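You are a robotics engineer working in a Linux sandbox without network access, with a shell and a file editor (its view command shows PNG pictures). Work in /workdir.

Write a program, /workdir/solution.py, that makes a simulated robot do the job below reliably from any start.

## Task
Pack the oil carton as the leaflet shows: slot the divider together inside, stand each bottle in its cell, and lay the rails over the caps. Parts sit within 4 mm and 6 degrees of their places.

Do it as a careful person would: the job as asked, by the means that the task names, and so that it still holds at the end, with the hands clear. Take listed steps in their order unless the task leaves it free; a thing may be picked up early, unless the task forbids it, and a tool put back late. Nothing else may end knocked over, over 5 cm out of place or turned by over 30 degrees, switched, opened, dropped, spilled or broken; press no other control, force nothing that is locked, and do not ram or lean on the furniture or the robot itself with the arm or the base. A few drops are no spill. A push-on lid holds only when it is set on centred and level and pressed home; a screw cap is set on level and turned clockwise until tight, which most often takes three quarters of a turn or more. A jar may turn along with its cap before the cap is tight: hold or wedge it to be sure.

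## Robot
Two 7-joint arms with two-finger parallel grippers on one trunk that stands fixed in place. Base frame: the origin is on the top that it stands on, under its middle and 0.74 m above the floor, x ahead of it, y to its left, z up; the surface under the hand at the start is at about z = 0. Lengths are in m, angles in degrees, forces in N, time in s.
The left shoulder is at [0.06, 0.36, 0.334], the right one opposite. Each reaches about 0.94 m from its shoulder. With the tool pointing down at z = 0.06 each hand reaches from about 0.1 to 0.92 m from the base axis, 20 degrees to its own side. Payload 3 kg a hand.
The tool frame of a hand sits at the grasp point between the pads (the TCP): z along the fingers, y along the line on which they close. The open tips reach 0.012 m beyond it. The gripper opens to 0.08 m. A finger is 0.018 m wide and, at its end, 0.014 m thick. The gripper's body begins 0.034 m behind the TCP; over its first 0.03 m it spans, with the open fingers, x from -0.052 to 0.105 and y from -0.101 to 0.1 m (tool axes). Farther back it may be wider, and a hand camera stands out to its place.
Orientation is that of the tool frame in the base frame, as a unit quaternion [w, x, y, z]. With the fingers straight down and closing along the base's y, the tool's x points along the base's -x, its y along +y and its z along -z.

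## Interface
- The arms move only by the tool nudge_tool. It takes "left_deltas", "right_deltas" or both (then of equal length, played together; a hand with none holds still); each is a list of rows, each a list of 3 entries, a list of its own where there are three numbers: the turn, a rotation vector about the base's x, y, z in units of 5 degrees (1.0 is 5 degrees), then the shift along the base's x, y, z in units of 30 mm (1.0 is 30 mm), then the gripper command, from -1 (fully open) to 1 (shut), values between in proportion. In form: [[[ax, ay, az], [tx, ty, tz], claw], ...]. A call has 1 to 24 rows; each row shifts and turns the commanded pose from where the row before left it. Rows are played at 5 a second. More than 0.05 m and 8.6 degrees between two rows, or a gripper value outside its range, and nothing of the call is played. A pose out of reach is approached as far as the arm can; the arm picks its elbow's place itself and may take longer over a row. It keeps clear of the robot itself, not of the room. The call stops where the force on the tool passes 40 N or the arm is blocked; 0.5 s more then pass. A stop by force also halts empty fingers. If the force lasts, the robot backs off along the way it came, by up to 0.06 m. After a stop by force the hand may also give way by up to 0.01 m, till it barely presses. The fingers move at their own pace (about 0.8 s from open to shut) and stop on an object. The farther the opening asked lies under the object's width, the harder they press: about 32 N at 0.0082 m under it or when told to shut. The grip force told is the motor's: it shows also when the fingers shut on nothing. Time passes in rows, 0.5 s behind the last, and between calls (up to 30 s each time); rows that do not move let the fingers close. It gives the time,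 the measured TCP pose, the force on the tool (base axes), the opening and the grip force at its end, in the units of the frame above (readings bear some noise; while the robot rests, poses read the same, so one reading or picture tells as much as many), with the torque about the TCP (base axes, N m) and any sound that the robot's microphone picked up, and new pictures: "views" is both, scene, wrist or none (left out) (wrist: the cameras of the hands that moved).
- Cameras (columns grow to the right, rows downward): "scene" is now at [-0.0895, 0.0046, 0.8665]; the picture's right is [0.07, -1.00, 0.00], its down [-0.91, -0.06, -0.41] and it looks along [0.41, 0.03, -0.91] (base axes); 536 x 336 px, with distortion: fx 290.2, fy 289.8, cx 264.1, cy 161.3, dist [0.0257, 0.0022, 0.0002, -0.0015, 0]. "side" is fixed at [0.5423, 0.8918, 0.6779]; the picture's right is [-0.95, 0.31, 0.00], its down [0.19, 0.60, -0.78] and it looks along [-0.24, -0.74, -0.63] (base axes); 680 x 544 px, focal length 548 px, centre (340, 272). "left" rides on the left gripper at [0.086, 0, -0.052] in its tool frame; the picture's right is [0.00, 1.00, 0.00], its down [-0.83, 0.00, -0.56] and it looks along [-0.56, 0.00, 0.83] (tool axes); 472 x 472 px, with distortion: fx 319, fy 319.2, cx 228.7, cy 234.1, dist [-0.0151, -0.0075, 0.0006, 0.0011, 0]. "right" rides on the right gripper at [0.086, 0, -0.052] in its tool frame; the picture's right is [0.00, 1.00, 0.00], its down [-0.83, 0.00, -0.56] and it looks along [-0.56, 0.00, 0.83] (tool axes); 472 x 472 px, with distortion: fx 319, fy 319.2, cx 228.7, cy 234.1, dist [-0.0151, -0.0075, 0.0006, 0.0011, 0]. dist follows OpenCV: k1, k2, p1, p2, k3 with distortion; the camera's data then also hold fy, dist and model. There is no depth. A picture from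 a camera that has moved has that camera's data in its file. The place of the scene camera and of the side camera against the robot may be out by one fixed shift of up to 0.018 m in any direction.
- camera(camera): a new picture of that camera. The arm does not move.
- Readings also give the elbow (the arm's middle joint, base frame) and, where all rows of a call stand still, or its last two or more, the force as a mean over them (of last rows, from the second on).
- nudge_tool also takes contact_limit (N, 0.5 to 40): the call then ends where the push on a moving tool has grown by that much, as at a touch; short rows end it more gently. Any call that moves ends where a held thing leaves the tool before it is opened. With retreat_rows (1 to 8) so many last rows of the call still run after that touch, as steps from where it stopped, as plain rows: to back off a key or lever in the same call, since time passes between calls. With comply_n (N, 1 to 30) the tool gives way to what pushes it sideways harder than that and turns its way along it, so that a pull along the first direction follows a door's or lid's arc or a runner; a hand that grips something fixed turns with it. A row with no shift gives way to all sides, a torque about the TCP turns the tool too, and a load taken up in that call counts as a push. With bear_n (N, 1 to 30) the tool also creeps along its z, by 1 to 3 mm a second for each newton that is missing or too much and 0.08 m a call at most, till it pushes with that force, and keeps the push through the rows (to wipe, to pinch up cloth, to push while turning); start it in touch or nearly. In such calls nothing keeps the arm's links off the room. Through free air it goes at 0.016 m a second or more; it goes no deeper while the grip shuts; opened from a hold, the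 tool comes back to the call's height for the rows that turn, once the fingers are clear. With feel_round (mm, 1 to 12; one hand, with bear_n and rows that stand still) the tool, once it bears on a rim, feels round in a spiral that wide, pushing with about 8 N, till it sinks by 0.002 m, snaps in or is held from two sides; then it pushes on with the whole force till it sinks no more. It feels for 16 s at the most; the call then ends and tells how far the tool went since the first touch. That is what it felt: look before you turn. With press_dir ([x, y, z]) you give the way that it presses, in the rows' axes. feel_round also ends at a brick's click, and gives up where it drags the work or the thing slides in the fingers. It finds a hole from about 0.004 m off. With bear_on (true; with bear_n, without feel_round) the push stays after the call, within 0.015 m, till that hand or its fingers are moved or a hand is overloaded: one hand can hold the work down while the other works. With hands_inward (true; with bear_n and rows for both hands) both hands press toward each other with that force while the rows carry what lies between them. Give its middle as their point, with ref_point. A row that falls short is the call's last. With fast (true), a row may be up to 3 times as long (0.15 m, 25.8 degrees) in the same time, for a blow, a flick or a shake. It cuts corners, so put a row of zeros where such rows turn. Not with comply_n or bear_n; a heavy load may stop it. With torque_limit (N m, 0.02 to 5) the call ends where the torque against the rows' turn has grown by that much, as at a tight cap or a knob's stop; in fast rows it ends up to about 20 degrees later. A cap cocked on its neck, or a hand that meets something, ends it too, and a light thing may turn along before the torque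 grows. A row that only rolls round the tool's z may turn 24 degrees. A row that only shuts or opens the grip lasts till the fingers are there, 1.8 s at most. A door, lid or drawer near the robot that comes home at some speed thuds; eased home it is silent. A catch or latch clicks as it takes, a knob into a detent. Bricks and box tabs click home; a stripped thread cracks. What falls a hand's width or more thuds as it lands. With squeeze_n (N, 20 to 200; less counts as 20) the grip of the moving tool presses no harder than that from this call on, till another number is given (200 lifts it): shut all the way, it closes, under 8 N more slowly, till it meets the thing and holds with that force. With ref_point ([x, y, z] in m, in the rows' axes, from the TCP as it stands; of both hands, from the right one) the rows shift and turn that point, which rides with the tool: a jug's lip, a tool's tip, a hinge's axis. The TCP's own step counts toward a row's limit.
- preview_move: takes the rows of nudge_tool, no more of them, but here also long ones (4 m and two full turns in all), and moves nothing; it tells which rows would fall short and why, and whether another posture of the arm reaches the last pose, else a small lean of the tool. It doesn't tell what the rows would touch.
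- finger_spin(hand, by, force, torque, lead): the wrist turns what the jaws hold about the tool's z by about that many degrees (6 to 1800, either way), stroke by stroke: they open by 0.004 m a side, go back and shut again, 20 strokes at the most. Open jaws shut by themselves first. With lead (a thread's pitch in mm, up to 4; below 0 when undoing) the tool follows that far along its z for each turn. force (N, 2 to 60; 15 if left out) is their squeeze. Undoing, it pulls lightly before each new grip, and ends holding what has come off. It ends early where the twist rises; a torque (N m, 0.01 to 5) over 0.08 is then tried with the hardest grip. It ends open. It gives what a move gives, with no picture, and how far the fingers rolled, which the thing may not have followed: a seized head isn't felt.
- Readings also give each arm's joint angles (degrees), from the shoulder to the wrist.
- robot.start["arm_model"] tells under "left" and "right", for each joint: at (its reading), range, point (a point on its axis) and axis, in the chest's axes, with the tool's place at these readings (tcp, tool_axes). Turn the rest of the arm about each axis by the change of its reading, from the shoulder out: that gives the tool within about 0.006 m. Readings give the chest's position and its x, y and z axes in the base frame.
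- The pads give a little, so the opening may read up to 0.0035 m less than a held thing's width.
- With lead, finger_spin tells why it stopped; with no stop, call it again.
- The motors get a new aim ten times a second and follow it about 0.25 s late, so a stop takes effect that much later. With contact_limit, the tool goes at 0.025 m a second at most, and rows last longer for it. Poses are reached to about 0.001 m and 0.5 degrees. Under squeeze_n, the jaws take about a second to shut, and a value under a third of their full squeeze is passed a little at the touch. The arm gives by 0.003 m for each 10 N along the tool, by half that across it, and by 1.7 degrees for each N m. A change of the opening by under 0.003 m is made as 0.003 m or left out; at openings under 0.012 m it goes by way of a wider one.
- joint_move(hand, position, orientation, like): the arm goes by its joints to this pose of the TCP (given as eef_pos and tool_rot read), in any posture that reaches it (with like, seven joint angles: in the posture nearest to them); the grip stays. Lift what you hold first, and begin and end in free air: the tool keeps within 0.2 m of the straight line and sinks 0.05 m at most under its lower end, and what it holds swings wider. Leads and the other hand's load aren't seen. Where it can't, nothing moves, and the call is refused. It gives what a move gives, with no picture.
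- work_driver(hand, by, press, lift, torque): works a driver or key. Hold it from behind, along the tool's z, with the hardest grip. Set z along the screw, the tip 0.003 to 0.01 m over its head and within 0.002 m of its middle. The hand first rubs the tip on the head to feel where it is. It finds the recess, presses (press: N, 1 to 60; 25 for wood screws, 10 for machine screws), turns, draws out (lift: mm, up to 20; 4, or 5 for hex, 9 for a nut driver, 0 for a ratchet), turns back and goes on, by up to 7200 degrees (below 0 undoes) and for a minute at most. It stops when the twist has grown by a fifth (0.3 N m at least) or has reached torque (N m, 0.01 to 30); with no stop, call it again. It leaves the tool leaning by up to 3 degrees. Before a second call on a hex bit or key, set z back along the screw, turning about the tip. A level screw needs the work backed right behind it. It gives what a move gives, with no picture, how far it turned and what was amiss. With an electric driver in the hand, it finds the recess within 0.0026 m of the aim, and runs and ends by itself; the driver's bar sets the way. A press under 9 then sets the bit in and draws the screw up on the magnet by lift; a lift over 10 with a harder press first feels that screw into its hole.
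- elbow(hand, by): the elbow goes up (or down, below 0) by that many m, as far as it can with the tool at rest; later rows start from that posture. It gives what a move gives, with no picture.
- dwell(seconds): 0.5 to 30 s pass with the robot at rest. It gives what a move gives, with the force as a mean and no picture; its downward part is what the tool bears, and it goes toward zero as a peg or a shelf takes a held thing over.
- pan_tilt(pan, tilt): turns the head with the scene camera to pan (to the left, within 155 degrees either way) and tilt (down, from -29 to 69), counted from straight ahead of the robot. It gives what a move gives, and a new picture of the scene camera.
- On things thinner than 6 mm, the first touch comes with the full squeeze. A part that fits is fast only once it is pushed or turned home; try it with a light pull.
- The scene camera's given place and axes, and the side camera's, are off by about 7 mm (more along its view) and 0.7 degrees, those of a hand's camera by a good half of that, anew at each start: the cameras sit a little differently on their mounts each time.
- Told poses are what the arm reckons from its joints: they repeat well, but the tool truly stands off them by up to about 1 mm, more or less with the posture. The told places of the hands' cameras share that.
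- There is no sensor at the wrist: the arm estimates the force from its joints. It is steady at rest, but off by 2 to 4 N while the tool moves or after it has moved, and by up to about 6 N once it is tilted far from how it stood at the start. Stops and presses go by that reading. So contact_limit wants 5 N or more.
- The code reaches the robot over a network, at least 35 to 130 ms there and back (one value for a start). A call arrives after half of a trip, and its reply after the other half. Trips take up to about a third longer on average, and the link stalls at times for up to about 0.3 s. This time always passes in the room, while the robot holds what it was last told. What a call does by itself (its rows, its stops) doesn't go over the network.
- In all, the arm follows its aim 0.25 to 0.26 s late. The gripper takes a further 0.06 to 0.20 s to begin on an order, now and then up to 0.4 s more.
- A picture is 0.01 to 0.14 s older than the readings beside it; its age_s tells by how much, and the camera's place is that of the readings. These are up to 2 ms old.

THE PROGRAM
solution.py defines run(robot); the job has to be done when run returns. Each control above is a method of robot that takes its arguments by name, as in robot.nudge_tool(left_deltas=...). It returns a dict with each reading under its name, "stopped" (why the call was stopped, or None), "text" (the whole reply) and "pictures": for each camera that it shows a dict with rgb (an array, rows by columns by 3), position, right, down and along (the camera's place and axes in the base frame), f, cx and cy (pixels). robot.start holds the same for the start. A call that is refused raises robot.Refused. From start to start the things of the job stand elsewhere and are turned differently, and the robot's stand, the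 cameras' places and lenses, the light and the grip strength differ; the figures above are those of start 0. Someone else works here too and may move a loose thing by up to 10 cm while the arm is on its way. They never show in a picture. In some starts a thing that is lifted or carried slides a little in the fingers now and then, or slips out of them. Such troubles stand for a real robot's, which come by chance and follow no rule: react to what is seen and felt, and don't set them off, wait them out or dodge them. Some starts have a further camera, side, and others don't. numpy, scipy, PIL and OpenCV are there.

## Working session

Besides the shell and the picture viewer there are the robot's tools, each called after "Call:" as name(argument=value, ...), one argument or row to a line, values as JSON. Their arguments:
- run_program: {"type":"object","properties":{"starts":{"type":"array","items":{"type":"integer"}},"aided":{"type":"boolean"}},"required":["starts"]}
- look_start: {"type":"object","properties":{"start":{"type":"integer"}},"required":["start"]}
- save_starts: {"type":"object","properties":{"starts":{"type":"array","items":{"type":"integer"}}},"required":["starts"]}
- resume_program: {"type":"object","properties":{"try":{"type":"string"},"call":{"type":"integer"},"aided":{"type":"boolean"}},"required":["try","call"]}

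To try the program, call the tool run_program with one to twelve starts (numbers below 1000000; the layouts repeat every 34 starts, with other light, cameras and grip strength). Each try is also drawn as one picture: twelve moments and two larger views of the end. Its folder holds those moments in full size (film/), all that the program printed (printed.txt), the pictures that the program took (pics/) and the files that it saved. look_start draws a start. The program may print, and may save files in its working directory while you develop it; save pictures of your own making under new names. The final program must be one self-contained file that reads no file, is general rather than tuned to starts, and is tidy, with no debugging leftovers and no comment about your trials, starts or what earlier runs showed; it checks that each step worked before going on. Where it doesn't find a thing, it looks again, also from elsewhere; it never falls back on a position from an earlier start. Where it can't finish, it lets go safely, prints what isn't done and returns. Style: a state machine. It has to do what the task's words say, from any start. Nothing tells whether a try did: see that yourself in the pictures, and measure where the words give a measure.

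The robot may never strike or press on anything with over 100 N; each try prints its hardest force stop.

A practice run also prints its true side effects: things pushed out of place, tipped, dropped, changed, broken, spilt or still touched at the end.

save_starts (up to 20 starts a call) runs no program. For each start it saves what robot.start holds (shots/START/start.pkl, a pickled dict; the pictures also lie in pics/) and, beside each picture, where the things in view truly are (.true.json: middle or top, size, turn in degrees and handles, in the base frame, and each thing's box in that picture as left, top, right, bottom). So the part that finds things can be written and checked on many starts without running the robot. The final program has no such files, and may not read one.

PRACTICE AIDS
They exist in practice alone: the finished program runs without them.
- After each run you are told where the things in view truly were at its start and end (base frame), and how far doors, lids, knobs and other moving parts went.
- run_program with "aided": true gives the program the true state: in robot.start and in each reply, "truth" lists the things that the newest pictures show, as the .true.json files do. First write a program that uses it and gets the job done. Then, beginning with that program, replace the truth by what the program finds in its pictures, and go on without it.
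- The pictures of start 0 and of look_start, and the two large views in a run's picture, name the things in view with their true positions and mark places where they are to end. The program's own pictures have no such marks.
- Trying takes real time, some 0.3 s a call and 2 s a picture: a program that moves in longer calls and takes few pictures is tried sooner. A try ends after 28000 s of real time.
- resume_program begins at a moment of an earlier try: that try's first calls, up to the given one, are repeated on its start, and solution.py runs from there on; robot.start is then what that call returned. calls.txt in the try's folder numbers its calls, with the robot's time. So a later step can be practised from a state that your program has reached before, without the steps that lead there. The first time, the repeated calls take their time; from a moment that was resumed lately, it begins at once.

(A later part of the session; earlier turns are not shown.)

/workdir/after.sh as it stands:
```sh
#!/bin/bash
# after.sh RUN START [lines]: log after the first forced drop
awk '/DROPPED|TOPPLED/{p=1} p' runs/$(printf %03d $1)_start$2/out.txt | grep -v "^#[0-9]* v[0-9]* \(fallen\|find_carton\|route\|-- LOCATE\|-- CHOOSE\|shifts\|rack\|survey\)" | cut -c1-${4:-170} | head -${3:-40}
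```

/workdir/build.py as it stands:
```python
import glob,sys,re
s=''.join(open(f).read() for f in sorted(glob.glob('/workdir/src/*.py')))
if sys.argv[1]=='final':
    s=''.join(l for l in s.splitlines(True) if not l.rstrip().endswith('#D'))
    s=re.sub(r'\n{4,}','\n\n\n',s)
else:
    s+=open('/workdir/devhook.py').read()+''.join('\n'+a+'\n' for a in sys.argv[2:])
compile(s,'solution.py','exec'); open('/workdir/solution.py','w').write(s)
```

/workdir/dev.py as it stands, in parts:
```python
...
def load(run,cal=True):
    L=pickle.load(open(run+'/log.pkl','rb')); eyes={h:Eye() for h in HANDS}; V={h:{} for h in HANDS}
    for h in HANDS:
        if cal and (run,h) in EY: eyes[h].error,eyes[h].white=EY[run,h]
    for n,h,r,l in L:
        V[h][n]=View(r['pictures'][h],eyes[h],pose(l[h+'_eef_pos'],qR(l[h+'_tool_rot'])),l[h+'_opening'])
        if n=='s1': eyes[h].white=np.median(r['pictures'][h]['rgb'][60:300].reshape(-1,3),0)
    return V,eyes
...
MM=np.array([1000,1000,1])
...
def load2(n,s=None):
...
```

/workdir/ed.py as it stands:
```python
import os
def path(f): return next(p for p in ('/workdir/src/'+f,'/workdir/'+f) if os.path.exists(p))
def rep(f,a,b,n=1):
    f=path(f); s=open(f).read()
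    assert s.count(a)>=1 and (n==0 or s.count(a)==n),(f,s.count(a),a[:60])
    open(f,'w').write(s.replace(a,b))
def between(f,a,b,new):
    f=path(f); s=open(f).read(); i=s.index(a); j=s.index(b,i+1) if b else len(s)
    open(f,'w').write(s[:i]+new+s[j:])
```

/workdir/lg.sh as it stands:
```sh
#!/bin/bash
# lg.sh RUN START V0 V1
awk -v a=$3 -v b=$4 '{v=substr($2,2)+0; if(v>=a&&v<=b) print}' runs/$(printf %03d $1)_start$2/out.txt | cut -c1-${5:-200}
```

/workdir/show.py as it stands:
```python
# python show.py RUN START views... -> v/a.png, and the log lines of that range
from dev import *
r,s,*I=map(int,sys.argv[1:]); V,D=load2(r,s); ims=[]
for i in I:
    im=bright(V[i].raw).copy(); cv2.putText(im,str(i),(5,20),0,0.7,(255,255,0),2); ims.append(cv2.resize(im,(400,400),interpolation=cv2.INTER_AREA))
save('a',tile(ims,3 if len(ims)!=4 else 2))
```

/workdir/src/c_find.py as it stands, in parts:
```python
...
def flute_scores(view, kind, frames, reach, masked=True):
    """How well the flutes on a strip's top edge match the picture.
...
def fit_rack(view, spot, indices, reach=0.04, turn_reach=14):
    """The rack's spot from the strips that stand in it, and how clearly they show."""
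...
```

```bash
cd /workdir && ./lg.sh 30 76 45 64 | head -30; python show.py 30 76 28 29 46 50 53 54; grep -n "^def fit_rack" -A40 src/c_find.py; grep -n "^def fit_strip" -B32 -A50 src/c_find.py
```

```text
#135 v45 carton True [-0.79  0.04  0.02] 0.81 0.51 [-0.8   0.04  0.02] 0.8
#135 v45 sight short 0.96 [ 0.37 -0.96 -0.19] [ 0.  -0.3  0. ]
#135 v45 -- CHOOSE
#135 v45 plan short right 5.4 PROPER hold 2 [297.99 232.91] [ 52.  29.  14. 101.   8.  57.  61.] slot
#138 v46 sight short -0.2 [6.29 0.31 0.  ] [0. 0. 0.]
#139 v46 -- SURVEY
#139 v46 route right 2 [ 50.5  29.7  16.5 100.7   6.6  57.   61.6] [-18.36 -14.87  -4.73 114.03 -14.7  112.12 -24.29]
#153 v52 find_carton [ 0.31  0.02 90.08] 0.87
#153 v52 -- LOCATE
#153 v52 fallen orange [412. 560. 240.] 0.55 2 0.17
#153 v52 fallen orange [360. 480. 240.] 0.55 2 0.32
#153 v52 fallen orange [ 360. -352.  180.] 0.5 3 0.15
#153 v52 fallen orange [408. 376. 348.] 0.5 3 0.26
#153 v52 fallen orange [316. 392. 168.] 0.5 3 0.27
#153 v52 fallen orange [ 260. -364.    0.] 0.48 3 0.14
#153 v52 fallen orange [ 572. -300.  132.] 0.47 2 0.26
#155 v53 rack [298.55 221.02   0.3 ] 0.4196
#157 v54 rack [299.38 156.62   0.3 ] 0.4012
#157 v54 -- SURVEY
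#171 v60 find_carton [ 0.31  0.02 90.06] 0.85
#171 v60 -- LOCATE
#171 v60 fallen orange [360. 480. 240.] 0.55 2 0.34
#171 v60 fallen orange [412. 564.  60.] 0.55 2 0.24
#171 v60 fallen orange [408. 376. 168.] 0.51 3 0.16
#171 v60 fallen orange [316. 392. 348.] 0.51 3 0.14
#171 v60 fallen orange [ 360. -352.  180.] 0.5 3 0.09
#171 v60 fallen orange [ 260. -364.    0.] 0.48 3 0.13
#173 v61 rack [298.54 221.72   0.3 ] 0.4067
#175 v62 rack [298.88 156.62   0.3 ] 0.4123
#175 v62 -- SURVEY
409:def fit_rack(view, spot, indices, reach=0.04, turn_reach=14):
410-    """The rack's spot from the strips that stand in it, and how clearly they show."""
411-    step = 0.0007
412-    r, pitch = round(reach / step), round(RACK_PITCH / step)
413-    best = (-np.inf, spot)
414-    for yaw in spot[2] + np.arange(-turn_reach, turn_reach + 0.1, 0.7):
415-        total = 0
416-        for kind in {RACK_ORDER[i] for i in indices}:
417-            rows = [(i - 2) * pitch for i in indices if RACK_ORDER[i] == kind]
418-            frames = np.tile(rack_frame((*spot[:2], yaw), 2), (max(rows) - min(rows) + 2 * r + 1, 1, 1))
419-            frames[:, :3, 3] += np.arange(min(rows) - r, max(rows) + r + 1)[:, None] * step * frames[0, :3, 1]
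420-            scores = flute_scores(view, kind, frames, reach)
421-            total = total + sum(scores[row - min(rows):][:2 * r + 1] for row in rows) / len(indices)
422-        j, i = np.unravel_index(total.argmax(), total.shape)
423-        if total[j, i] > best[0]:
424-            centre = apply(spot_pose((*spot[:2], yaw)), ((i - total.shape[1] // 2) * FLUTE_STEP, (j - r) * step, 0))
425-            best = (total[j, i], np.r_[centre[:2], yaw])
426-    return best[1], best[0]
427-
428-
429-def leaflet_frame(spot):
430-    """Frame at the middle of the leaflet's foot: x up its face, z out of it."""
431-    return spot_pose(spot, LEAFLET_FOOT) @ pose(axes=turn([0, -LEAFLET_LEAN, 0]))
432-
433-
434-def find_leaflet(views):
435-    """Fit of the spot of the leaflet's foot: roughly by its three by three brown drawings, then by its outline."""
436-    plan = Plan((0.40, -0.45), (0.62, 0.45), 0.008)
437-    feet = np.stack([plan.x, plan.y, 0 * plan.x], -1)[..., None, :]
438-    browns = [cv2.blur(view.brown(), (15, 15)) for view in views]
439-    rows, columns = (0.047, 0.132, 0.215), (-0.135, 0, 0.135)
440-    gaps = list(itertools.product(rows, (-0.2, -0.068, 0.068, 0.2))) + list(itertools.product((0.002, 0.095), columns))
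441-
442-    def brownness(yaw, places):
443-        points = feet + apply(leaflet_frame((0, 0, yaw)), [(u, y, 0) for u, y in places])
444-        total = count = 0
445-        for view, brown in zip(views, browns):
446-            pixels = view.project(points)
447-            shown = sample(view.free, pixels)
448-            total, count = total + (sample(brown, pixels) * shown).sum(-1), count + shown.sum(-1)
449-        return total / (count + 2)
308-
309-
310-def flute_scores(view, kind, frames, reach, masked=True):
311-    """How well the flutes on a strip's top edge match the picture.
312-
313-    The flutes are a wave with a crest at the strip's middle. Rows of the result belong to
314-    the frames, columns to lengthwise shifts of up to reach.
315-    """
316-    n, r = round(STRIP_LENGTH[kind] / 2 / FLUTE_STEP), round(reach / FLUTE_STEP)
317-    period = round(FLUTE_PITCH[kind] / FLUTE_STEP) | 1
318-    x = np.arange(-n - r - period, n + r + period + 1) * FLUTE_STEP
319-    crests = frames[:, :3] @ (*FLUTE_CREST, STRIP_HEIGHT, 1)
320-    pixels = view.project(crests[:, None] + x[:, None] * frames[:, None, :3, 0])
321-    light = sample(view.log_light, pixels)
322-    seen = np.float32(cv2.blur(sample(view.free if masked else np.ones_like(view.free), pixels), (period, 1)) > 0.99)
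323-    ripple = cv2.blur(light - cv2.blur(light, (period, 1)), (3, 1)) * seen
324-    ripple /= np.sqrt(cv2.blur(ripple ** 2, (period, 1)) + 0.08 ** 2)
325-    x = np.arange(-n, n + 1) * FLUTE_STEP
326-    fluted = np.float32([np.abs(x[:, None] - [at for at, z in SLOTS[kind] if z]).min(1, initial=1) > 0.005])
327-    wave = fluted * np.float32(np.cos(2 * np.pi * x / FLUTE_PITCH[kind]))
328-    score = 2 * cv2.filter2D(ripple, -1, wave) - 0.4 * cv2.filter2D(seen, -1, fluted)
329-    return score[:, n + period:-n - period] / fluted.sum()
330-
331-
332-def moved_frames(frame, moves):
333-    """The strip's frame after moves (lengthwise, sideways, up, pitch, yaw) about the middle of its top edge."""
334-    steps = np.tile(np.eye(4), (len(moves), 1, 1))
335-    steps[:, :3, :3] = turn(np.c_[np.zeros(len(moves)), moves[:, 3:]])
336-    steps[:, :3, 3] = moves[:, :3] + STRIP_HEIGHT * (UP - steps[:, :3, 2])
337-    return frame @ steps
338-
339-
340:def fit_strip(view, kind, frame, reach, masked=True):
341-    """The strip's frame within reach (lengthwise, sideways, up, pitch, yaw) of the given one, and its score."""
342-    steps = np.array([0.0007, 0.001, 0.8, 0.5])
343-    counts = np.ceil(np.array(reach[1:]) / steps)
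344-    move = np.zeros(4)
345-    for _ in range(5):
346-        moves = move + lattice(*(np.arange(-c, c + 1) for c in counts)) * steps
347-        frames = moved_frames(frame, np.insert(moves, 0, 0, axis=1))
348-        scores = np.vstack([flute_scores(view, kind, batch, reach[0], masked)
349-                            for batch in np.array_split(frames, len(frames) // 500 + 1)])
350-        rows, best = np.arange(len(moves)), scores[:, 1:-1].argmax(1) + 1
351-        shift, rise = summit(*(scores[rows, best + k] for k in (-1, 0, 1)))
352-        i = (scores[rows, best] + rise).argmax()
353-        move, counts, steps = moves[i], np.minimum(counts, 2), steps / 2
354-    return frames[i] @ pose(((best[i] + shift[i] - scores.shape[1] // 2) * FLUTE_STEP, 0, 0)), scores[i, best[i]] + rise[i]
355-
356-
357-def fit_gripped_strip(view, kind, in_hand):
358-    """Frame in the tool and score of a strip that is held either way round, near the frame in_hand."""
359-    found = []
360-    for way in (spot_pose((0, 0, 0)), spot_pose((0, 0, 180))):
361-        frame, score = fit_strip(view, kind, view.tool @ in_hand @ way, (0.0025, 0, 0.007, 7, 0), masked=False)
362-        found.append((inverse(view.tool) @ frame @ way, score))
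363-    return max(found, key=lambda item: item[1])
364-
365-
366-def track_strip(reference, start, view, kind, guess):
367-    """A held strip's frame in the tool, and the match, by comparing its top edge with how it showed at start."""
368-    x = np.arange(-STRIP_LENGTH[kind] / 2 - 0.001, STRIP_LENGTH[kind] / 2 + 0.001, FLUTE_STEP)
369-    edge = np.stack(np.broadcast_arrays(x, np.array([[-0.0008], [0.0], [0.0008]]), STRIP_HEIGHT), -1)
370-
371-    def ripples(seen_by, frames):
372-        pixels = seen_by.project(edge.reshape(-1, 3) @ frames[:, :3, :3].swapaxes(1, 2) + frames[:, None, :3, 3],
373-                                 camera_mount(seen_by.eye.error)).reshape(-1, len(x), 2)
374-        light = sample(seen_by.log_light, pixels)
375-        seen = cv2.blur(sample(np.ones_like(seen_by.log_light), pixels), (15, 1)) > 0.99
376-        return ((light - cv2.blur(light, (15, 1))) * seen).reshape(len(frames), -1), seen.reshape(len(frames), -1)
377-
378-    template, known = ripples(reference, start[None])
379-    kept = known.reshape(3, -1).any(0)
380-    x, edge, template = x[kept], edge[:, kept], template.reshape(3, -1)[:, kept].ravel()
381-
382-    def best_of(moves):
383-        frames = moved_frames(guess, np.insert(moves, (1, 3), 0, axis=1))
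384-        values, seen = ripples(view, frames)
385-        match = values @ template / np.sqrt((values ** 2).sum(1) * ((seen + 0.2 * ~seen) @ template ** 2) + 1e-9)
386-        return moves[match.argmax()], frames[match.argmax()], match.max()
387-
388-    def from_flute(flute):
389-        steps = np.array([FLUTE_PITCH[kind] / 7, 0.0015, 1.5])
390-        move, _, _ = best_of(lattice(7 * flute + np.arange(-3, 4), range(-6, 7), range(-8, 9)) * steps)
```

View /workdir/v/a.png

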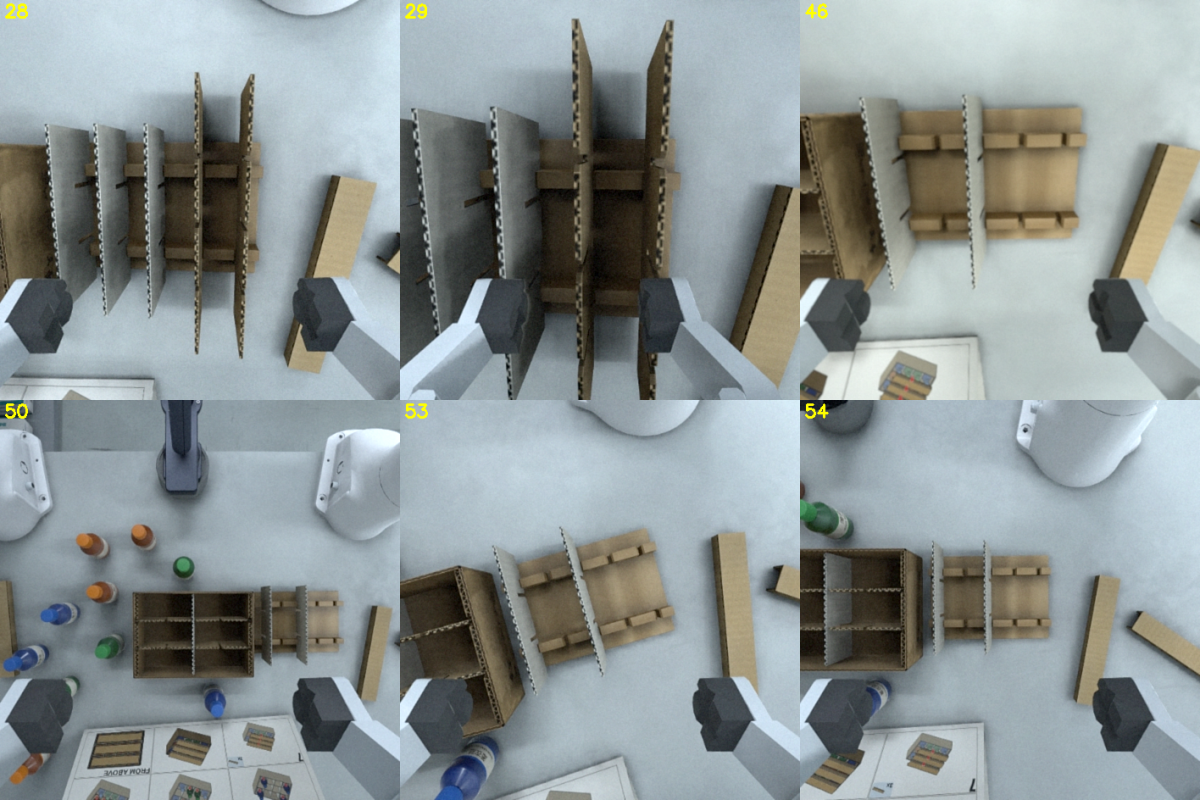

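```bash
cd /workdir && cat > p.py <<'E'
from ed import *
rep('c_find.py','''    """The rack's spot from the strips that stand in it, and how clearly they show."""''','''    """The rack's spot from the strips that stand in it, upright or leaning a little, and how clearly they show."""''')
rep('c_find.py','''            scores = flute_scores(view, kind, frames, reach)
            total = total''','''            scores = flute_scores(view, kind, frames, reach)
            scores = np.maximum(scores, 0.7 * cv2.dilate(scores, np.ones((13, 1))))
            total = total''')
E
python p.py && cat > t.py <<'E'
from dev import *
V,D=load2(30,76); k=D['keep']['scene'][-1]
for i,reach,tr in ((53,0.04,14),(54,0.12,35)):
    f,s=fit_rack(V[i],k['rack'],[0,2],reach,tr); print(f*MM,s)
for run,s in ((22,258),(22,259),(22,262),(22,263),(22,264)):
    V,D=load2(run,s); k=D['keep']['scene'][0]; i=[i for i,m in enumerate(D['views']) if m['state']=='LOCATE'][0]
    f,sc=fit_rack(V[i],k['rack']+(0.01,0.02,3),range(5)); print((f-k['rack'])*MM,sc)
E
OMP_NUM_THREADS=1 python t.py
```

```text
[298.52 225.92   0.3 ] 0.6677047
[298.54 221.72   0.3 ] 0.60809714
[0.19 0.08 0.2 ] 0.86247087
[-0.09 -0.63  0.2 ] 0.8444708
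[-0.1   0.03 -0.5 ] 0.82923234
[-0.07 -0.26 -0.5 ] 0.85798216
[-0.32 -0.14  0.2 ] 0.83116996
```

```bash
cd /workdir && python build.py dev "$(cat topple1.py)"
```

```text
(no output)
```

Call:
run_program(
  starts=[38,52,54,56,58,260],
  aided=true,
)

```text
start 38: the program ran to its end; ended at 372 s after 217 calls; force stops 0; side effects: none; picture: runs/031_start38/film.png
truly, at the start (base frame, m): oil carton middle [0.305, 0.015, 0.038], turned -92.0 degrees; short strip middle [0.369, 0.177, 0.039], turned -177.0 degrees; short strip middle [0.368, 0.212, 0.039], turned -177.0 degrees; short strip middle [0.366, 0.247, 0.039], turned -177.0 degrees; long strip middle [0.364, 0.282, 0.039], turned -177.0 degrees; long strip middle [0.363, 0.317, 0.039], turned -177.0 degrees; blue oil bottle middle [0.185, -0.346, 0.048], turned -6.0 degrees; green oil bottle middle [0.176, 0.104, 0.048], turned 80.0 degrees; green oil bottle middle [0.439, -0.11, 0.048], turned -173.0 degrees; blue oil bottle middle [0.406, -0.178, 0.048], turned -22.0 degrees; orange oil bottle middle [0.349, -0.311, 0.048], turned -153.0 degrees; orange oil bottle middle [0.171, -0.193, 0.048], turned -19.0 degrees; orange oil bottle middle [0.086, -0.198, 0.048], turned -57.0 degrees; orange oil bottle middle [0.502, -0.247, 0.048], turned 105.0 degrees; blue oil bottle middle [0.243, -0.245, 0.048], turned -132.0 degrees; green oil bottle middle [0.5, -0.362, 0.048], turned 171.0 degrees
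truly, at the end (base frame, m): oil carton middle [0.305, 0.015, 0.038], turned -92.0 degrees; short strip middle [0.369, 0.177, 0.039], turned -177.0 degrees; short strip middle [0.368, 0.212, 0.039], turned -177.0 degrees; short strip middle [0.366, 0.247, 0.039], turned -177.0 degrees; long strip middle [0.364, 0.282, 0.039], turned -177.0 degrees; long strip middle [0.363, 0.317, 0.039], turned -177.0 degrees; blue oil bottle middle [0.253, -0.056, 0.054], turned 22.0 degrees; green oil bottle middle [0.176, 0.104, 0.048], turned 80.0 degrees; green oil bottle middle [0.439, -0.11, 0.048], turned -173.0 degrees; blue oil bottle middle [0.549, 0.399, 0.048], turned 174.0 degrees; orange oil bottle middle [0.349, -0.311, 0.048], turned -153.0 degrees; orange oil bottle middle [0.171, -0.193, 0.048], turned -19.0 degrees; orange oil bottle middle [0.086, -0.198, 0.048], turned -57.0 degrees; orange oil bottle middle [0.502, -0.247, 0.048], turned 105.0 degrees; blue oil bottle middle [0.355, 0.087, 0.054], turned 46.0 degrees; green oil bottle middle [0.5, -0.362, 0.048], turned 171.0 degrees
Not packed: blue, green, green, green, green, orange, orange, orange, orange, rail, rail, rail

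start 52: the program ran to its end; ended at 288 s after 178 calls; force stops 1, the hardest at 40 N; side effects: none; picture: runs/031_start52/film.png
truly, at the start (base frame, m): oil carton middle [0.314, 0.07, 0.038], turned -90.0 degrees; short strip middle [0.337, 0.229, 0.039], turned 167.0 degrees; short strip middle [0.345, 0.263, 0.039], turned 167.0 degrees; short strip middle [0.353, 0.297, 0.039], turned 167.0 degrees; long strip middle [0.361, 0.331, 0.039], turned 167.0 degrees; long strip middle [0.369, 0.366, 0.039], turned 167.0 degrees; blue oil bottle middle [0.085, 0.107, 0.048], turned -93.0 degrees; green oil bottle middle [0.25, -0.225, 0.048], turned -51.0 degrees; green oil bottle middle [0.304, -0.153, 0.048], turned -150.0 degrees; blue oil bottle middle [0.448, -0.022, 0.048], turned -126.0 degrees; orange oil bottle middle [0.456, -0.1, 0.048], turned -106.0 degrees; orange oil bottle middle [0.374, -0.252, 0.048], turned 30.0 degrees; orange oil bottle middle [0.331, -0.08, 0.048], turned -56.0 degrees; orange oil bottle middle [0.562, -0.257, 0.048], turned -114.0 degrees; blue oil bottle middle [0.439, 0.102, 0.048], turned -133.0 degrees; green oil bottle middle [0.481, -0.277, 0.048], turned -135.0 degrees
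truly, at the end (base frame, m): oil carton middle [0.314, 0.07, 0.038], turned -90.0 degrees; short strip middle [0.338, 0.229, 0.039], turned 167.0 degrees; short strip middle [0.345, 0.263, 0.039], turned 167.0 degrees; short strip middle [0.353, 0.297, 0.039], turned 167.0 degrees; long strip middle [0.361, 0.332, 0.039], turned 167.0 degrees; long strip middle [0.369, 0.366, 0.039], turned 167.0 degrees; blue oil bottle middle [0.085, 0.107, 0.048], turned -93.0 degrees; green oil bottle middle [0.25, -0.225, 0.048], turned -51.0 degrees; green oil bottle middle [0.304, -0.153, 0.048], turned -150.0 degrees; blue oil bottle middle [0.448, -0.022, 0.048], turned -126.0 degrees; orange oil bottle middle [0.452, -0.106, 0.02], turned -30.0 degrees; orange oil bottle middle [0.314, 0.047, 0.054], turned 89.0 degrees; orange oil bottle middle [0.314, 0.094, 0.054], turned -56.0 degrees; orange oil bottle middle [0.314, -0.004, 0.054], turned -54.0 degrees; blue oil bottle middle [0.439, 0.102, 0.048], turned -133.0 degrees; green oil bottle middle [0.481, -0.277, 0.048], turned -135.0 degrees
Not packed: orange, blue, blue, blue, blue, green, green, green, green, rail, rail, rail

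start 54: the program ran to its end; ended at 864 s after 395 calls; force stops 0; side effects: none; picture: runs/031_start54/film.png
truly, at the start (base frame, m): oil carton middle [0.264, 0.155, 0.038], turned -95.0 degrees; short strip middle [0.265, 0.325, 0.039], turned 178.0 degrees; short strip middle [0.266, 0.36, 0.039], turned 178.0 degrees; short strip middle [0.267, 0.395, 0.039], turned 178.0 degrees; long strip middle [0.269, 0.43, 0.039], turned 178.0 degrees; long strip middle [0.27, 0.465, 0.039], turned 178.0 degrees; blue oil bottle middle [0.23, -0.007, 0.048], turned 165.0 degrees; green oil bottle middle [0.13, -0.043, 0.048], turned -149.0 degrees; green oil bottle middle [0.367, -0.269, 0.048], turned 132.0 degrees; blue oil bottle middle [0.122, -0.128, 0.048], turned 4.0 degrees; orange oil bottle middle [0.378, -0.073, 0.048], turned -78.0 degrees; orange oil bottle middle [0.335, -0.141, 0.048], turned -166.0 degrees; orange oil bottle middle [0.399, 0.066, 0.048], turned -97.0 degrees; orange oil bottle middle [0.044, -0.134, 0.048], turned 22.0 degrees; blue oil bottle middle [0.302, -0.075, 0.048], turned 88.0 degrees; green oil bottle middle [0.137, 0.198, 0.048], turned 18.0 degrees
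truly, at the end (base frame, m): oil carton middle [0.264, 0.155, 0.038], turned -95.0 degrees; short strip middle [0.265, 0.326, 0.039], turned 178.0 degrees; short strip middle [0.266, 0.359, 0.039], turned 178.0 degrees; short strip middle [0.267, 0.394, 0.039], turned 178.0 degrees; long strip middle [0.268, 0.429, 0.039], turned 178.0 degrees; long strip middle [0.269, 0.464, 0.039], turned 178.0 degrees; blue oil bottle middle [0.21, 0.085, 0.054], turned 146.0 degrees; green oil bottle middle [0.13, -0.043, 0.048], turned -149.0 degrees; green oil bottle middle [0.367, -0.269, 0.048], turned 132.0 degrees; blue oil bottle middle [0.319, 0.225, 0.054], turned 14.0 degrees; orange oil bottle middle [0.378, -0.073, 0.048], turned -78.0 degrees; orange oil bottle middle [0.335, -0.141, 0.048], turned -166.0 degrees; orange oil bottle middle [0.399, 0.066, 0.048], turned -97.0 degrees; orange oil bottle middle [0.044, -0.134, 0.048], turned 22.0 degrees; blue oil bottle middle [0.306, -0.069, 0.02], turned 149.0 degrees; green oil bottle middle [0.137, 0.198, 0.048], turned 18.0 degrees
Not packed: blue, green, green, green, green, orange, orange, orange, orange, rail, rail, rail

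start 56: the program ran to its end; ended at 455 s after 274 calls; force stops 0; side effects: none; picture: runs/031_start56/film.png
truly, at the start (base frame, m): oil carton middle [0.325, 0.014, 0.038], turned -84.0 degrees; short strip middle [0.332, 0.174, 0.039], turned -170.0 degrees; short strip middle [0.326, 0.209, 0.039], turned -170.0 degrees; short strip middle [0.32, 0.243, 0.039], turned -170.0 degrees; long strip middle [0.314, 0.278, 0.039], turned -170.0 degrees; long strip middle [0.309, 0.312, 0.039], turned -170.0 degrees; green oil bottle middle [0.532, -0.346, 0.048], turned -29.0 degrees; green oil bottle middle [0.46, 0.07, 0.048], turned -100.0 degrees; blue oil bottle middle [0.209, -0.161, 0.048], turned -127.0 degrees; orange oil bottle middle [0.376, -0.481, 0.048], turned 148.0 degrees; orange oil bottle middle [0.359, -0.141, 0.048], turned -96.0 degrees; orange oil bottle middle [0.268, -0.263, 0.048], turned -138.0 degrees; orange oil bottle middle [0.615, -0.135, 0.048], turned 28.0 degrees; blue oil bottle middle [0.475, -0.131, 0.048], turned 172.0 degrees; green oil bottle middle [0.16, -0.076, 0.048], turned -126.0 degrees; green oil bottle middle [0.38, -0.287, 0.048], turned 139.0 degrees
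truly, at the end (base frame, m): oil carton middle [0.325, 0.014, 0.038], turned -84.0 degrees; short strip middle [0.333, 0.174, 0.039], turned -170.0 degrees; short strip middle [0.549, 0.535, 0.002], turned -180.0 degrees; short strip middle [0.32, 0.243, 0.039], turned -170.0 degrees; long strip middle [0.314, 0.277, 0.039], turned -170.0 degrees; long strip middle [0.308, 0.312, 0.039], turned -170.0 degrees; green oil bottle middle [0.376, -0.004, 0.054], turned -23.0 degrees; green oil bottle middle [0.46, 0.07, 0.048], turned -100.0 degrees; blue oil bottle middle [0.209, -0.161, 0.048], turned -127.0 degrees; orange oil bottle middle [0.376, -0.481, 0.048], turned 148.0 degrees; orange oil bottle middle [0.359, -0.141, 0.048], turned -96.0 degrees; orange oil bottle middle [0.268, -0.263, 0.048], turned -138.0 degrees; orange oil bottle middle [0.615, -0.135, 0.048], turned 28.0 degrees; blue oil bottle middle [0.475, -0.131, 0.048], turned 172.0 degrees; green oil bottle middle [0.389, -0.288, 0.02], turned 90.0 degrees; blue oil bottle middle [0.44, -0.219, 0.048], turned 173.0 degrees
Not packed: green, green, green, orange, orange, orange, orange, blue, blue, blue, blue, rail, rail, rail

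start 58: the program ran to its end; ended at 431 s after 239 calls; force stops 0; side effects: none; picture: runs/031_start58/film.png
truly, at the start (base frame, m): oil carton middle [0.323, -0.049, 0.038], turned -93.0 degrees; short strip middle [0.312, 0.141, 0.039], turned -153.0 degrees; short strip middle [0.296, 0.172, 0.039], turned -153.0 degrees; short strip middle [0.28, 0.204, 0.039], turned -153.0 degrees; long strip middle [0.264, 0.235, 0.039], turned -153.0 degrees; long strip middle [0.249, 0.266, 0.039], turned -153.0 degrees; blue oil bottle middle [0.321, -0.203, 0.048], turned -27.0 degrees; green oil bottle middle [0.463, 0.06, 0.048], turned -146.0 degrees; green oil bottle middle [0.423, -0.338, 0.048], turned 175.0 degrees; blue oil bottle middle [0.188, 0.054, 0.048], turned 6.0 degrees; orange oil bottle middle [0.411, -0.213, 0.048], turned -47.0 degrees; orange oil bottle middle [0.25, -0.281, 0.048], turned 36.0 degrees; orange oil bottle middle [0.521, -0.395, 0.048], turned -100.0 degrees; orange oil bottle middle [0.069, -0.23, 0.048], turned 101.0 degrees; blue oil bottle middle [0.445, -0.144, 0.048], turned 8.0 degrees; green oil bottle middle [0.557, -0.31, 0.048], turned -152.0 degrees
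truly, at the end (base frame, m): oil carton middle [0.323, -0.049, 0.038], turned -93.0 degrees; short strip middle [0.312, 0.141, 0.039], turned -153.0 degrees; short strip middle [0.296, 0.172, 0.039], turned -153.0 degrees; short strip middle [0.28, 0.204, 0.039], turned -153.0 degrees; long strip middle [0.264, 0.235, 0.039], turned -153.0 degrees; long strip middle [0.249, 0.266, 0.039], turned -153.0 degrees; blue oil bottle middle [0.321, -0.203, 0.048], turned -27.0 degrees; green oil bottle middle [0.463, 0.06, 0.048], turned -146.0 degrees; green oil bottle middle [0.423, -0.338, 0.048], turned 175.0 degrees; blue oil bottle middle [0.188, 0.054, 0.048], turned 6.0 degrees; orange oil bottle middle [0.32, -0.122, 0.054], turned -20.0 degrees; orange oil bottle middle [0.324, -0.025, 0.054], turned -157.0 degrees; orange oil bottle middle [0.4, -0.45, 0.048], turned -129.0 degrees; orange oil bottle middle [0.321, -0.073, 0.054], turned 99.0 degrees; blue oil bottle middle [0.445, -0.144, 0.048], turned 8.0 degrees; green oil bottle middle [0.557, -0.31, 0.048], turned -152.0 degrees
Not packed: orange, blue, blue, blue, blue, green, green, green, green, rail, rail, rail

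start 260: the program ran to its end; ended at 464 s after 278 calls; force stops 0; side effects: none; picture: runs/031_start260/film.png
truly, at the start (base frame, m): oil carton middle [0.325, 0.014, 0.038], turned -84.0 degrees; short strip middle [0.332, 0.174, 0.039], turned -170.0 degrees; short strip middle [0.326, 0.209, 0.039], turned -170.0 degrees; short strip middle [0.32, 0.243, 0.039], turned -170.0 degrees; long strip middle [0.314, 0.278, 0.039], turned -170.0 degrees; long strip middle [0.309, 0.312, 0.039], turned -170.0 degrees; blue oil bottle middle [0.151, 0.004, 0.048], turned 10.0 degrees; green oil bottle middle [0.532, -0.346, 0.048], turned -29.0 degrees; green oil bottle middle [0.46, 0.07, 0.048], turned -100.0 degrees; blue oil bottle middle [0.209, -0.161, 0.048], turned -127.0 degrees; orange oil bottle middle [0.376, -0.481, 0.048], turned 148.0 degrees; orange oil bottle middle [0.359, -0.141, 0.048], turned -96.0 degrees; orange oil bottle middle [0.268, -0.263, 0.048], turned -138.0 degrees; orange oil bottle middle [0.615, -0.135, 0.048], turned 28.0 degrees; blue oil bottle middle [0.475, -0.131, 0.048], turned 172.0 degrees; green oil bottle middle [0.16, -0.076, 0.048], turned -126.0 degrees
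truly, at the end (base frame, m): oil carton middle [0.325, 0.014, 0.038], turned -84.0 degrees; short strip middle [0.332, 0.175, 0.039], turned -170.0 degrees; short strip middle [0.55, 0.5, 0.031], turned -180.0 degrees; short strip middle [0.32, 0.244, 0.039], turned -170.0 degrees; long strip middle [0.314, 0.278, 0.039], turned -170.0 degrees; long strip middle [0.308, 0.312, 0.039], turned -170.0 degrees; blue oil bottle middle [0.151, 0.004, 0.048], turned 10.0 degrees; green oil bottle middle [0.532, -0.346, 0.048], turned -29.0 degrees; green oil bottle middle [0.46, 0.07, 0.048], turned -100.0 degrees; blue oil bottle middle [0.209, -0.161, 0.048], turned -127.0 degrees; orange oil bottle middle [0.376, -0.481, 0.048], turned 148.0 degrees; orange oil bottle middle [0.359, -0.141, 0.048], turned -96.0 degrees; orange oil bottle middle [0.268, -0.263, 0.048], turned -138.0 degrees; orange oil bottle middle [0.615, -0.135, 0.048], turned 28.0 degrees; blue oil bottle middle [0.474, -0.138, 0.02], turned 165.0 degrees; green oil bottle middle [0.16, -0.076, 0.048], turned -126.0 degrees
Not packed: blue, blue, blue, green, green, green, green, orange, orange, orange, orange, rail, rail, rail
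```

```bash
cd /workdir && for s in 52 260 56; do echo == $s; ./after.sh 31 $s 400 170 | grep -v "sight\|carton\|held\|-- INSERT\|-- SET_DOWN\|at seat\|overlook" | head -34; done
```

```text
== 52
#41 v12 TOPPLED 30
#41 v12 -- LOST
#41 v12 LOST short [337.8 229.7  91.5] 0.0596
#45 v14 -- SURVEY
#61 v21 plan orange right 1.8 PROPER hold 0 [ 564.15 -257.94] [ 10.   9.   2. 126.  -4.  55. -15.] slot
#70 v23 grip [ 0.39 -0.11 -0.24] 0.0213
#86 v28 plan orange right 1.5 PROPER hold 0 [ 458.04 -101.21] [ 26.   3.   8. 134.  -6.  52. -22.] slot
#94 v30 grip [-0.27  0.11 -0.56] 0.0213
#99 v31 TOPPLED -42
#99 v31 -- LOST
#99 v31 LOST orange [456.2 -99.9 116.4] 0.0603
#103 v33 -- SURVEY
#118 v40 plan orange right 1.9 PROPER hold 0 [ 374.43 -253.54] [ 15. -21.   4. 159.   3.  51.   2.] slot
#127 v42 grip [0.01 0.23 0.51] 0.0213
#138 v45 plan orange right 1.8 PROPER hold 0 [332.06 -80.97] [ 36. -11.  11. 150.  -0.  51. -13.] slot
#146 v47 grip [-0.19  0.01 -0.03] 0.0216
#157 v50 plan orange right 14.8 PROPER hold 6 [477.74 -67.68] [ 25.   1.   8. 156.  35.  11. -60.] [ 0.42 -0.47]
#161 v51 NOTE nudge_tool {'stopped': 'stopped in row 4 (right hand): the force on the tool passed its limit at 40 N (the readings are from after the stop); the commanded 
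#162 v51 -- SURVEY
#177 v58 -- FINISH
#178 v58 END cpu 70 MB 327 time [288.2]
== 260
#39 v12 TOPPLED 30
#39 v12 -- LOST
#39 v12 LOST short [332.7 173.4  91.2] 0.0595
#43 v14 -- SURVEY
#59 v21 plan short left 5.9 PROPER hold 0 [326.43 208.27] [ 21. -18.   6. 164.  14.  48.  25.] [0.55 0.5 ]
#67 v23 grip [ 0.34  0.01 -0.53] 0.0025
#77 v25 plan blue right 2.7 PROPER hold 1 [ 440.6  -216.05] [ 16. -12.   5. 153.   2.  39. -55.] slot
#86 v27 grip [-0.02 -0.91 -0.2 ] 0.0213
#97 v30 plan blue right 2.7 PROPER hold 1 [ 475.37 -131.  ] [ 22.  -1.   7. 141.   0.  40. -46.] slot
#105 v32 grip [-0.06 -0.34  0.  ] 0.0215
#110 v33 TOPPLED -42
#110 v33 -- LOST
#110 v33 LOST blue [ 476.5 -131.3  117.4] 0.0605
#114 v35 -- SURVEY
#129 v42 plan short left 6.6 PROPER hold 0 [327.34 208.43] [ 21. -18.   5. 164.  14.  48.  25.] [0.55 0.5 ]
#133 v43 -- SURVEY
#149 v50 plan short left 6.6 PROPER hold 0 [326.85 208.34] [ 21. -18.   6. 164.  14.  48.  25.] [0.55 0.5 ]
#153 v51 -- SURVEY
#170 v58 plan short left 6.6 PROPER hold 0 [326.85 208.34] [ 21. -18.   6. 164.  14.  48.  25.] [0.55 0.5 ]
#174 v59 -- SURVEY
#190 v66 plan short left 6.6 PROPER hold 0 [326.85 208.34] [ 21. -18.   6. 164.  14.  48.  25.] [0.55 0.5 ]
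#194 v67 -- SURVEY
#211 v74 plan short left 6.6 PROPER hold 0 [327.34 208.43] [ 21. -18.   5. 164.  14.  48.  25.] [0.55 0.5 ]
#215 v75 -- SURVEY
#231 v82 -- SEARCH
#233 v83 search blue ('blue', np.True_)
#233 v83 plan short left 6.9 PROPER hold 0 [326.73 209.03] [ 21. -18.   6. 164.  14.  48.  25.] [0.55 0.5 ]
#237 v84 -- SURVEY
#253 v91 plan short left 6.6 PROPER hold 0 [326.85 208.34] [ 21. -18.   6. 164.  14.  48.  25.] [0.55 0.5 ]
#257 v92 -- SURVEY
#273 v99 plan short left 6.6 PROPER hold 0 [326.85 208.34] [ 21. -18.   6. 164.  14.  48.  25.] [0.55 0.5 ]
#277 v100 -- SURVEY
#277 v100 -- FINISH
#278 v100 END cpu 139 MB 325 time [464.1]
== 56
#39 v12 TOPPLED 30
#39 v12 -- LOST
#39 v12 LOST short [333.4 174.6  91.1] 0.0605
#43 v14 -- SURVEY
#59 v21 plan short left 5.9 PROPER hold 0 [327.24 208.11] [ 21. -18.   5. 164.  14.  48.  25.] [0.55 0.5 ]
#67 v23 grip [ 0.1  -0.46  0.03] 0.0025
#77 v25 plan green right 2.2 PROPER hold 0 [ 530.78 -345.15] [  1.   2.   0. 134.   0.  53.   1.] slot
#86 v27 grip [ 0.14 -0.3  -0.58] 0.0216
#97 v30 plan green right 2.4 PROPER hold 0 [ 379.97 -286.6 ] [ 10. -21.   2. 160.   4.  51.   9.] slot
#105 v32 grip [0.34 0.05 0.87] 0.0216
#110 v33 TOPPLED 42
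#110 v33 -- LOST
#110 v33 LOST green [ 380.5 -287.2  116.2] 0.0596
#114 v35 -- SURVEY
#129 v42 plan short left 6.8 PROPER hold 0 [327.67 208.18] [ 21. -18.   5. 164.  14.  48.  26.] [0.55 0.5 ]
#133 v43 -- SURVEY
#149 v50 plan short left 6.8 PROPER hold 0 [326.75 208.02] [ 21. -18.   6. 164.  14.  48.  25.] [0.55 0.5 ]
#153 v51 -- SURVEY
#169 v58 plan short left 6.8 PROPER hold 0 [326.75 208.02] [ 21. -18.   6. 164.  14.  48.  25.] [0.55 0.5 ]
#173 v59 -- SURVEY
#189 v66 plan short left 7.5 PROPER hold 0 [327.66 208.19] [ 21. -18.   5. 164.  14.  48.  26.] [0.55 0.5 ]
#193 v67 -- SURVEY
#209 v74 plan short left 6.8 PROPER hold 0 [327.66 208.19] [ 21. -18.   5. 164.  14.  48.  26.] [0.55 0.5 ]
#213 v75 -- SURVEY
#229 v82 plan short left 6.9 PROPER hold 0 [327.66 208.19] [ 21. -18.   5. 164.  14.  48.  26.] [0.55 0.5 ]
#233 v83 -- SURVEY
#249 v90 plan short left 6.8 PROPER hold 0 [326.75 208.03] [ 21. -18.   6. 164.  14.  48.  25.] [0.55 0.5 ]
#253 v91 -- SURVEY
#269 v98 plan short left 6.8 PROPER hold 0 [327.66 208.2 ] [ 21. -18.   5. 164.  14.  48.  26.] [0.55 0.5 ]
#273 v99 -- SURVEY
#273 v99 -- FINISH
#274 v99 END cpu 136 MB 327 time [455.2]
```

```bash
cd /workdir && ./lg.sh 31 52 50 58 260; cat > t.py <<'E'
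import pickle, numpy as np
np.set_printoptions(precision=3, suppress=True, linewidth=200)
d=pickle.load(open('runs/031_start52/dev.pkl','rb'))
for n,name,k,r in d['log']:
    if 157<=n<=163 and name!='preview_move' and name!='camera':
        print(n,name,[ (a, len(b) if isinstance(b,list) else b) for a,b in k.items()][:2], np.array(r['right_eef_pos']), np.array(r['right_tool_rot']), np.round(r['right_joint angles']), r['right_ft_force'], r['right_ft_torque'], r['right_opening'], r['stopped'])
print(d['keep']['scene'][-1]['leaflet'])
E
python t.py; python show.py 31 52 51 53 54 55 56 57
```

```text
#157 v50 carton True [ 0.07 -0.08 -0.05] 0.89 0.64 [ 0.07 -0.08 -0.05] 0.88
#157 v50 sight orange 0.92 [-0.33  0.34  0.  ] [0. 0. 0.]
#157 v50 -- CHOOSE
#157 v50 plan orange right 14.8 PROPER hold 6 [477.74 -67.68] [ 25.   1.   8. 156.  35.  11. -60.] [ 0.42 -0.47]
#160 v51 sight orange 0.94 [ 0.   -1.58 -3.  ] [ 0.91  0.   -0.  ]
#161 v51 NOTE nudge_tool {'stopped': 'stopped in row 4 (right hand): the force on the tool passed its limit at 40 N (the readings are from after the stop); the commanded pose is now the measured one', 'stopped in row 4 (right hand)': 'the force on the too
#162 v51 -- SURVEY
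#175 v57 find_carton [ 0.31  0.07 90.02] 0.93
#175 v57 -- LOCATE
#175 v57 fallen orange [ 452. -108.  240.] 0.58 3 0.69
#175 v57 fallen orange [220. 460.   0.] 0.51 2 0.16
#175 v57 fallen orange [244. 596. 156.] 0.5 2 0.31
#175 v57 fallen orange [320. 472.   0.] 0.49 2 0.31
#175 v57 fallen orange [336. 556. 336.] 0.48 2 0.36
#175 v57 fallen orange [ 188. -324.  168.] 0.47 4 0.23
#175 v57 fallen orange [ 284. -352.  348.] 0.46 3 0.21
#177 v58 rack [352.76 296.92 -13.4 ] 0.7896
#177 v58 survey [314.86  69.92  90.02] [352.76 296.92 -13.4 ] [0.52 0.07 6.09] 0.754 bbbbggggllrrrss
#177 v58 -- CHOOSE
#177 v58 -- FINISH
#178 v58 END cpu 70 MB 327 time [288.2]
158 joint_move [('hand', 'right'), ('position', 3)] [ 0.434 -0.143  0.138] [ 0.112 -0.497  0.858  0.066] [ 26.   1.   8. 156.  35.  12. -60.] [0.1, 0.2, 1.7] [-0.14, 0.23, -0.18] 0.0801 None
161 nudge_tool [('right_deltas', 4)] [ 0.434 -0.14   0.076] [ 0.117 -0.491  0.861  0.06 ] [ 20.  15.  18. 151.  57.   1. -79.] [-2.1, 0.2, 3.1] [-0.1, -0.25, -0.23] 0.042 stopped in row 4 (right hand): the force on the tool passed its limit at 40 N (the readings are from after the stop); the commanded pose is now the measured one
162 nudge_tool [('right_deltas', 3)] [ 0.434 -0.142  0.139] [ 0.114 -0.494  0.859  0.067] [ 26.   1.   8. 156.  36.  12. -61.] [0.0, 0.1, -1.3] [0.0, -0.01, -0.32] 0.0799 None
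163 joint_move [('hand', 'right'), ('position', 3)] [ 0.372 -0.547  0.462] [-0.292 -0.001  0.956  0.001] [-17. -15.  -5. 114. -14. 112. -23.] [2.5, 0.9, -0.3] [0.13, 0.1, -0.19] 0.0799 None
[0.519 0.074 6.087]
```

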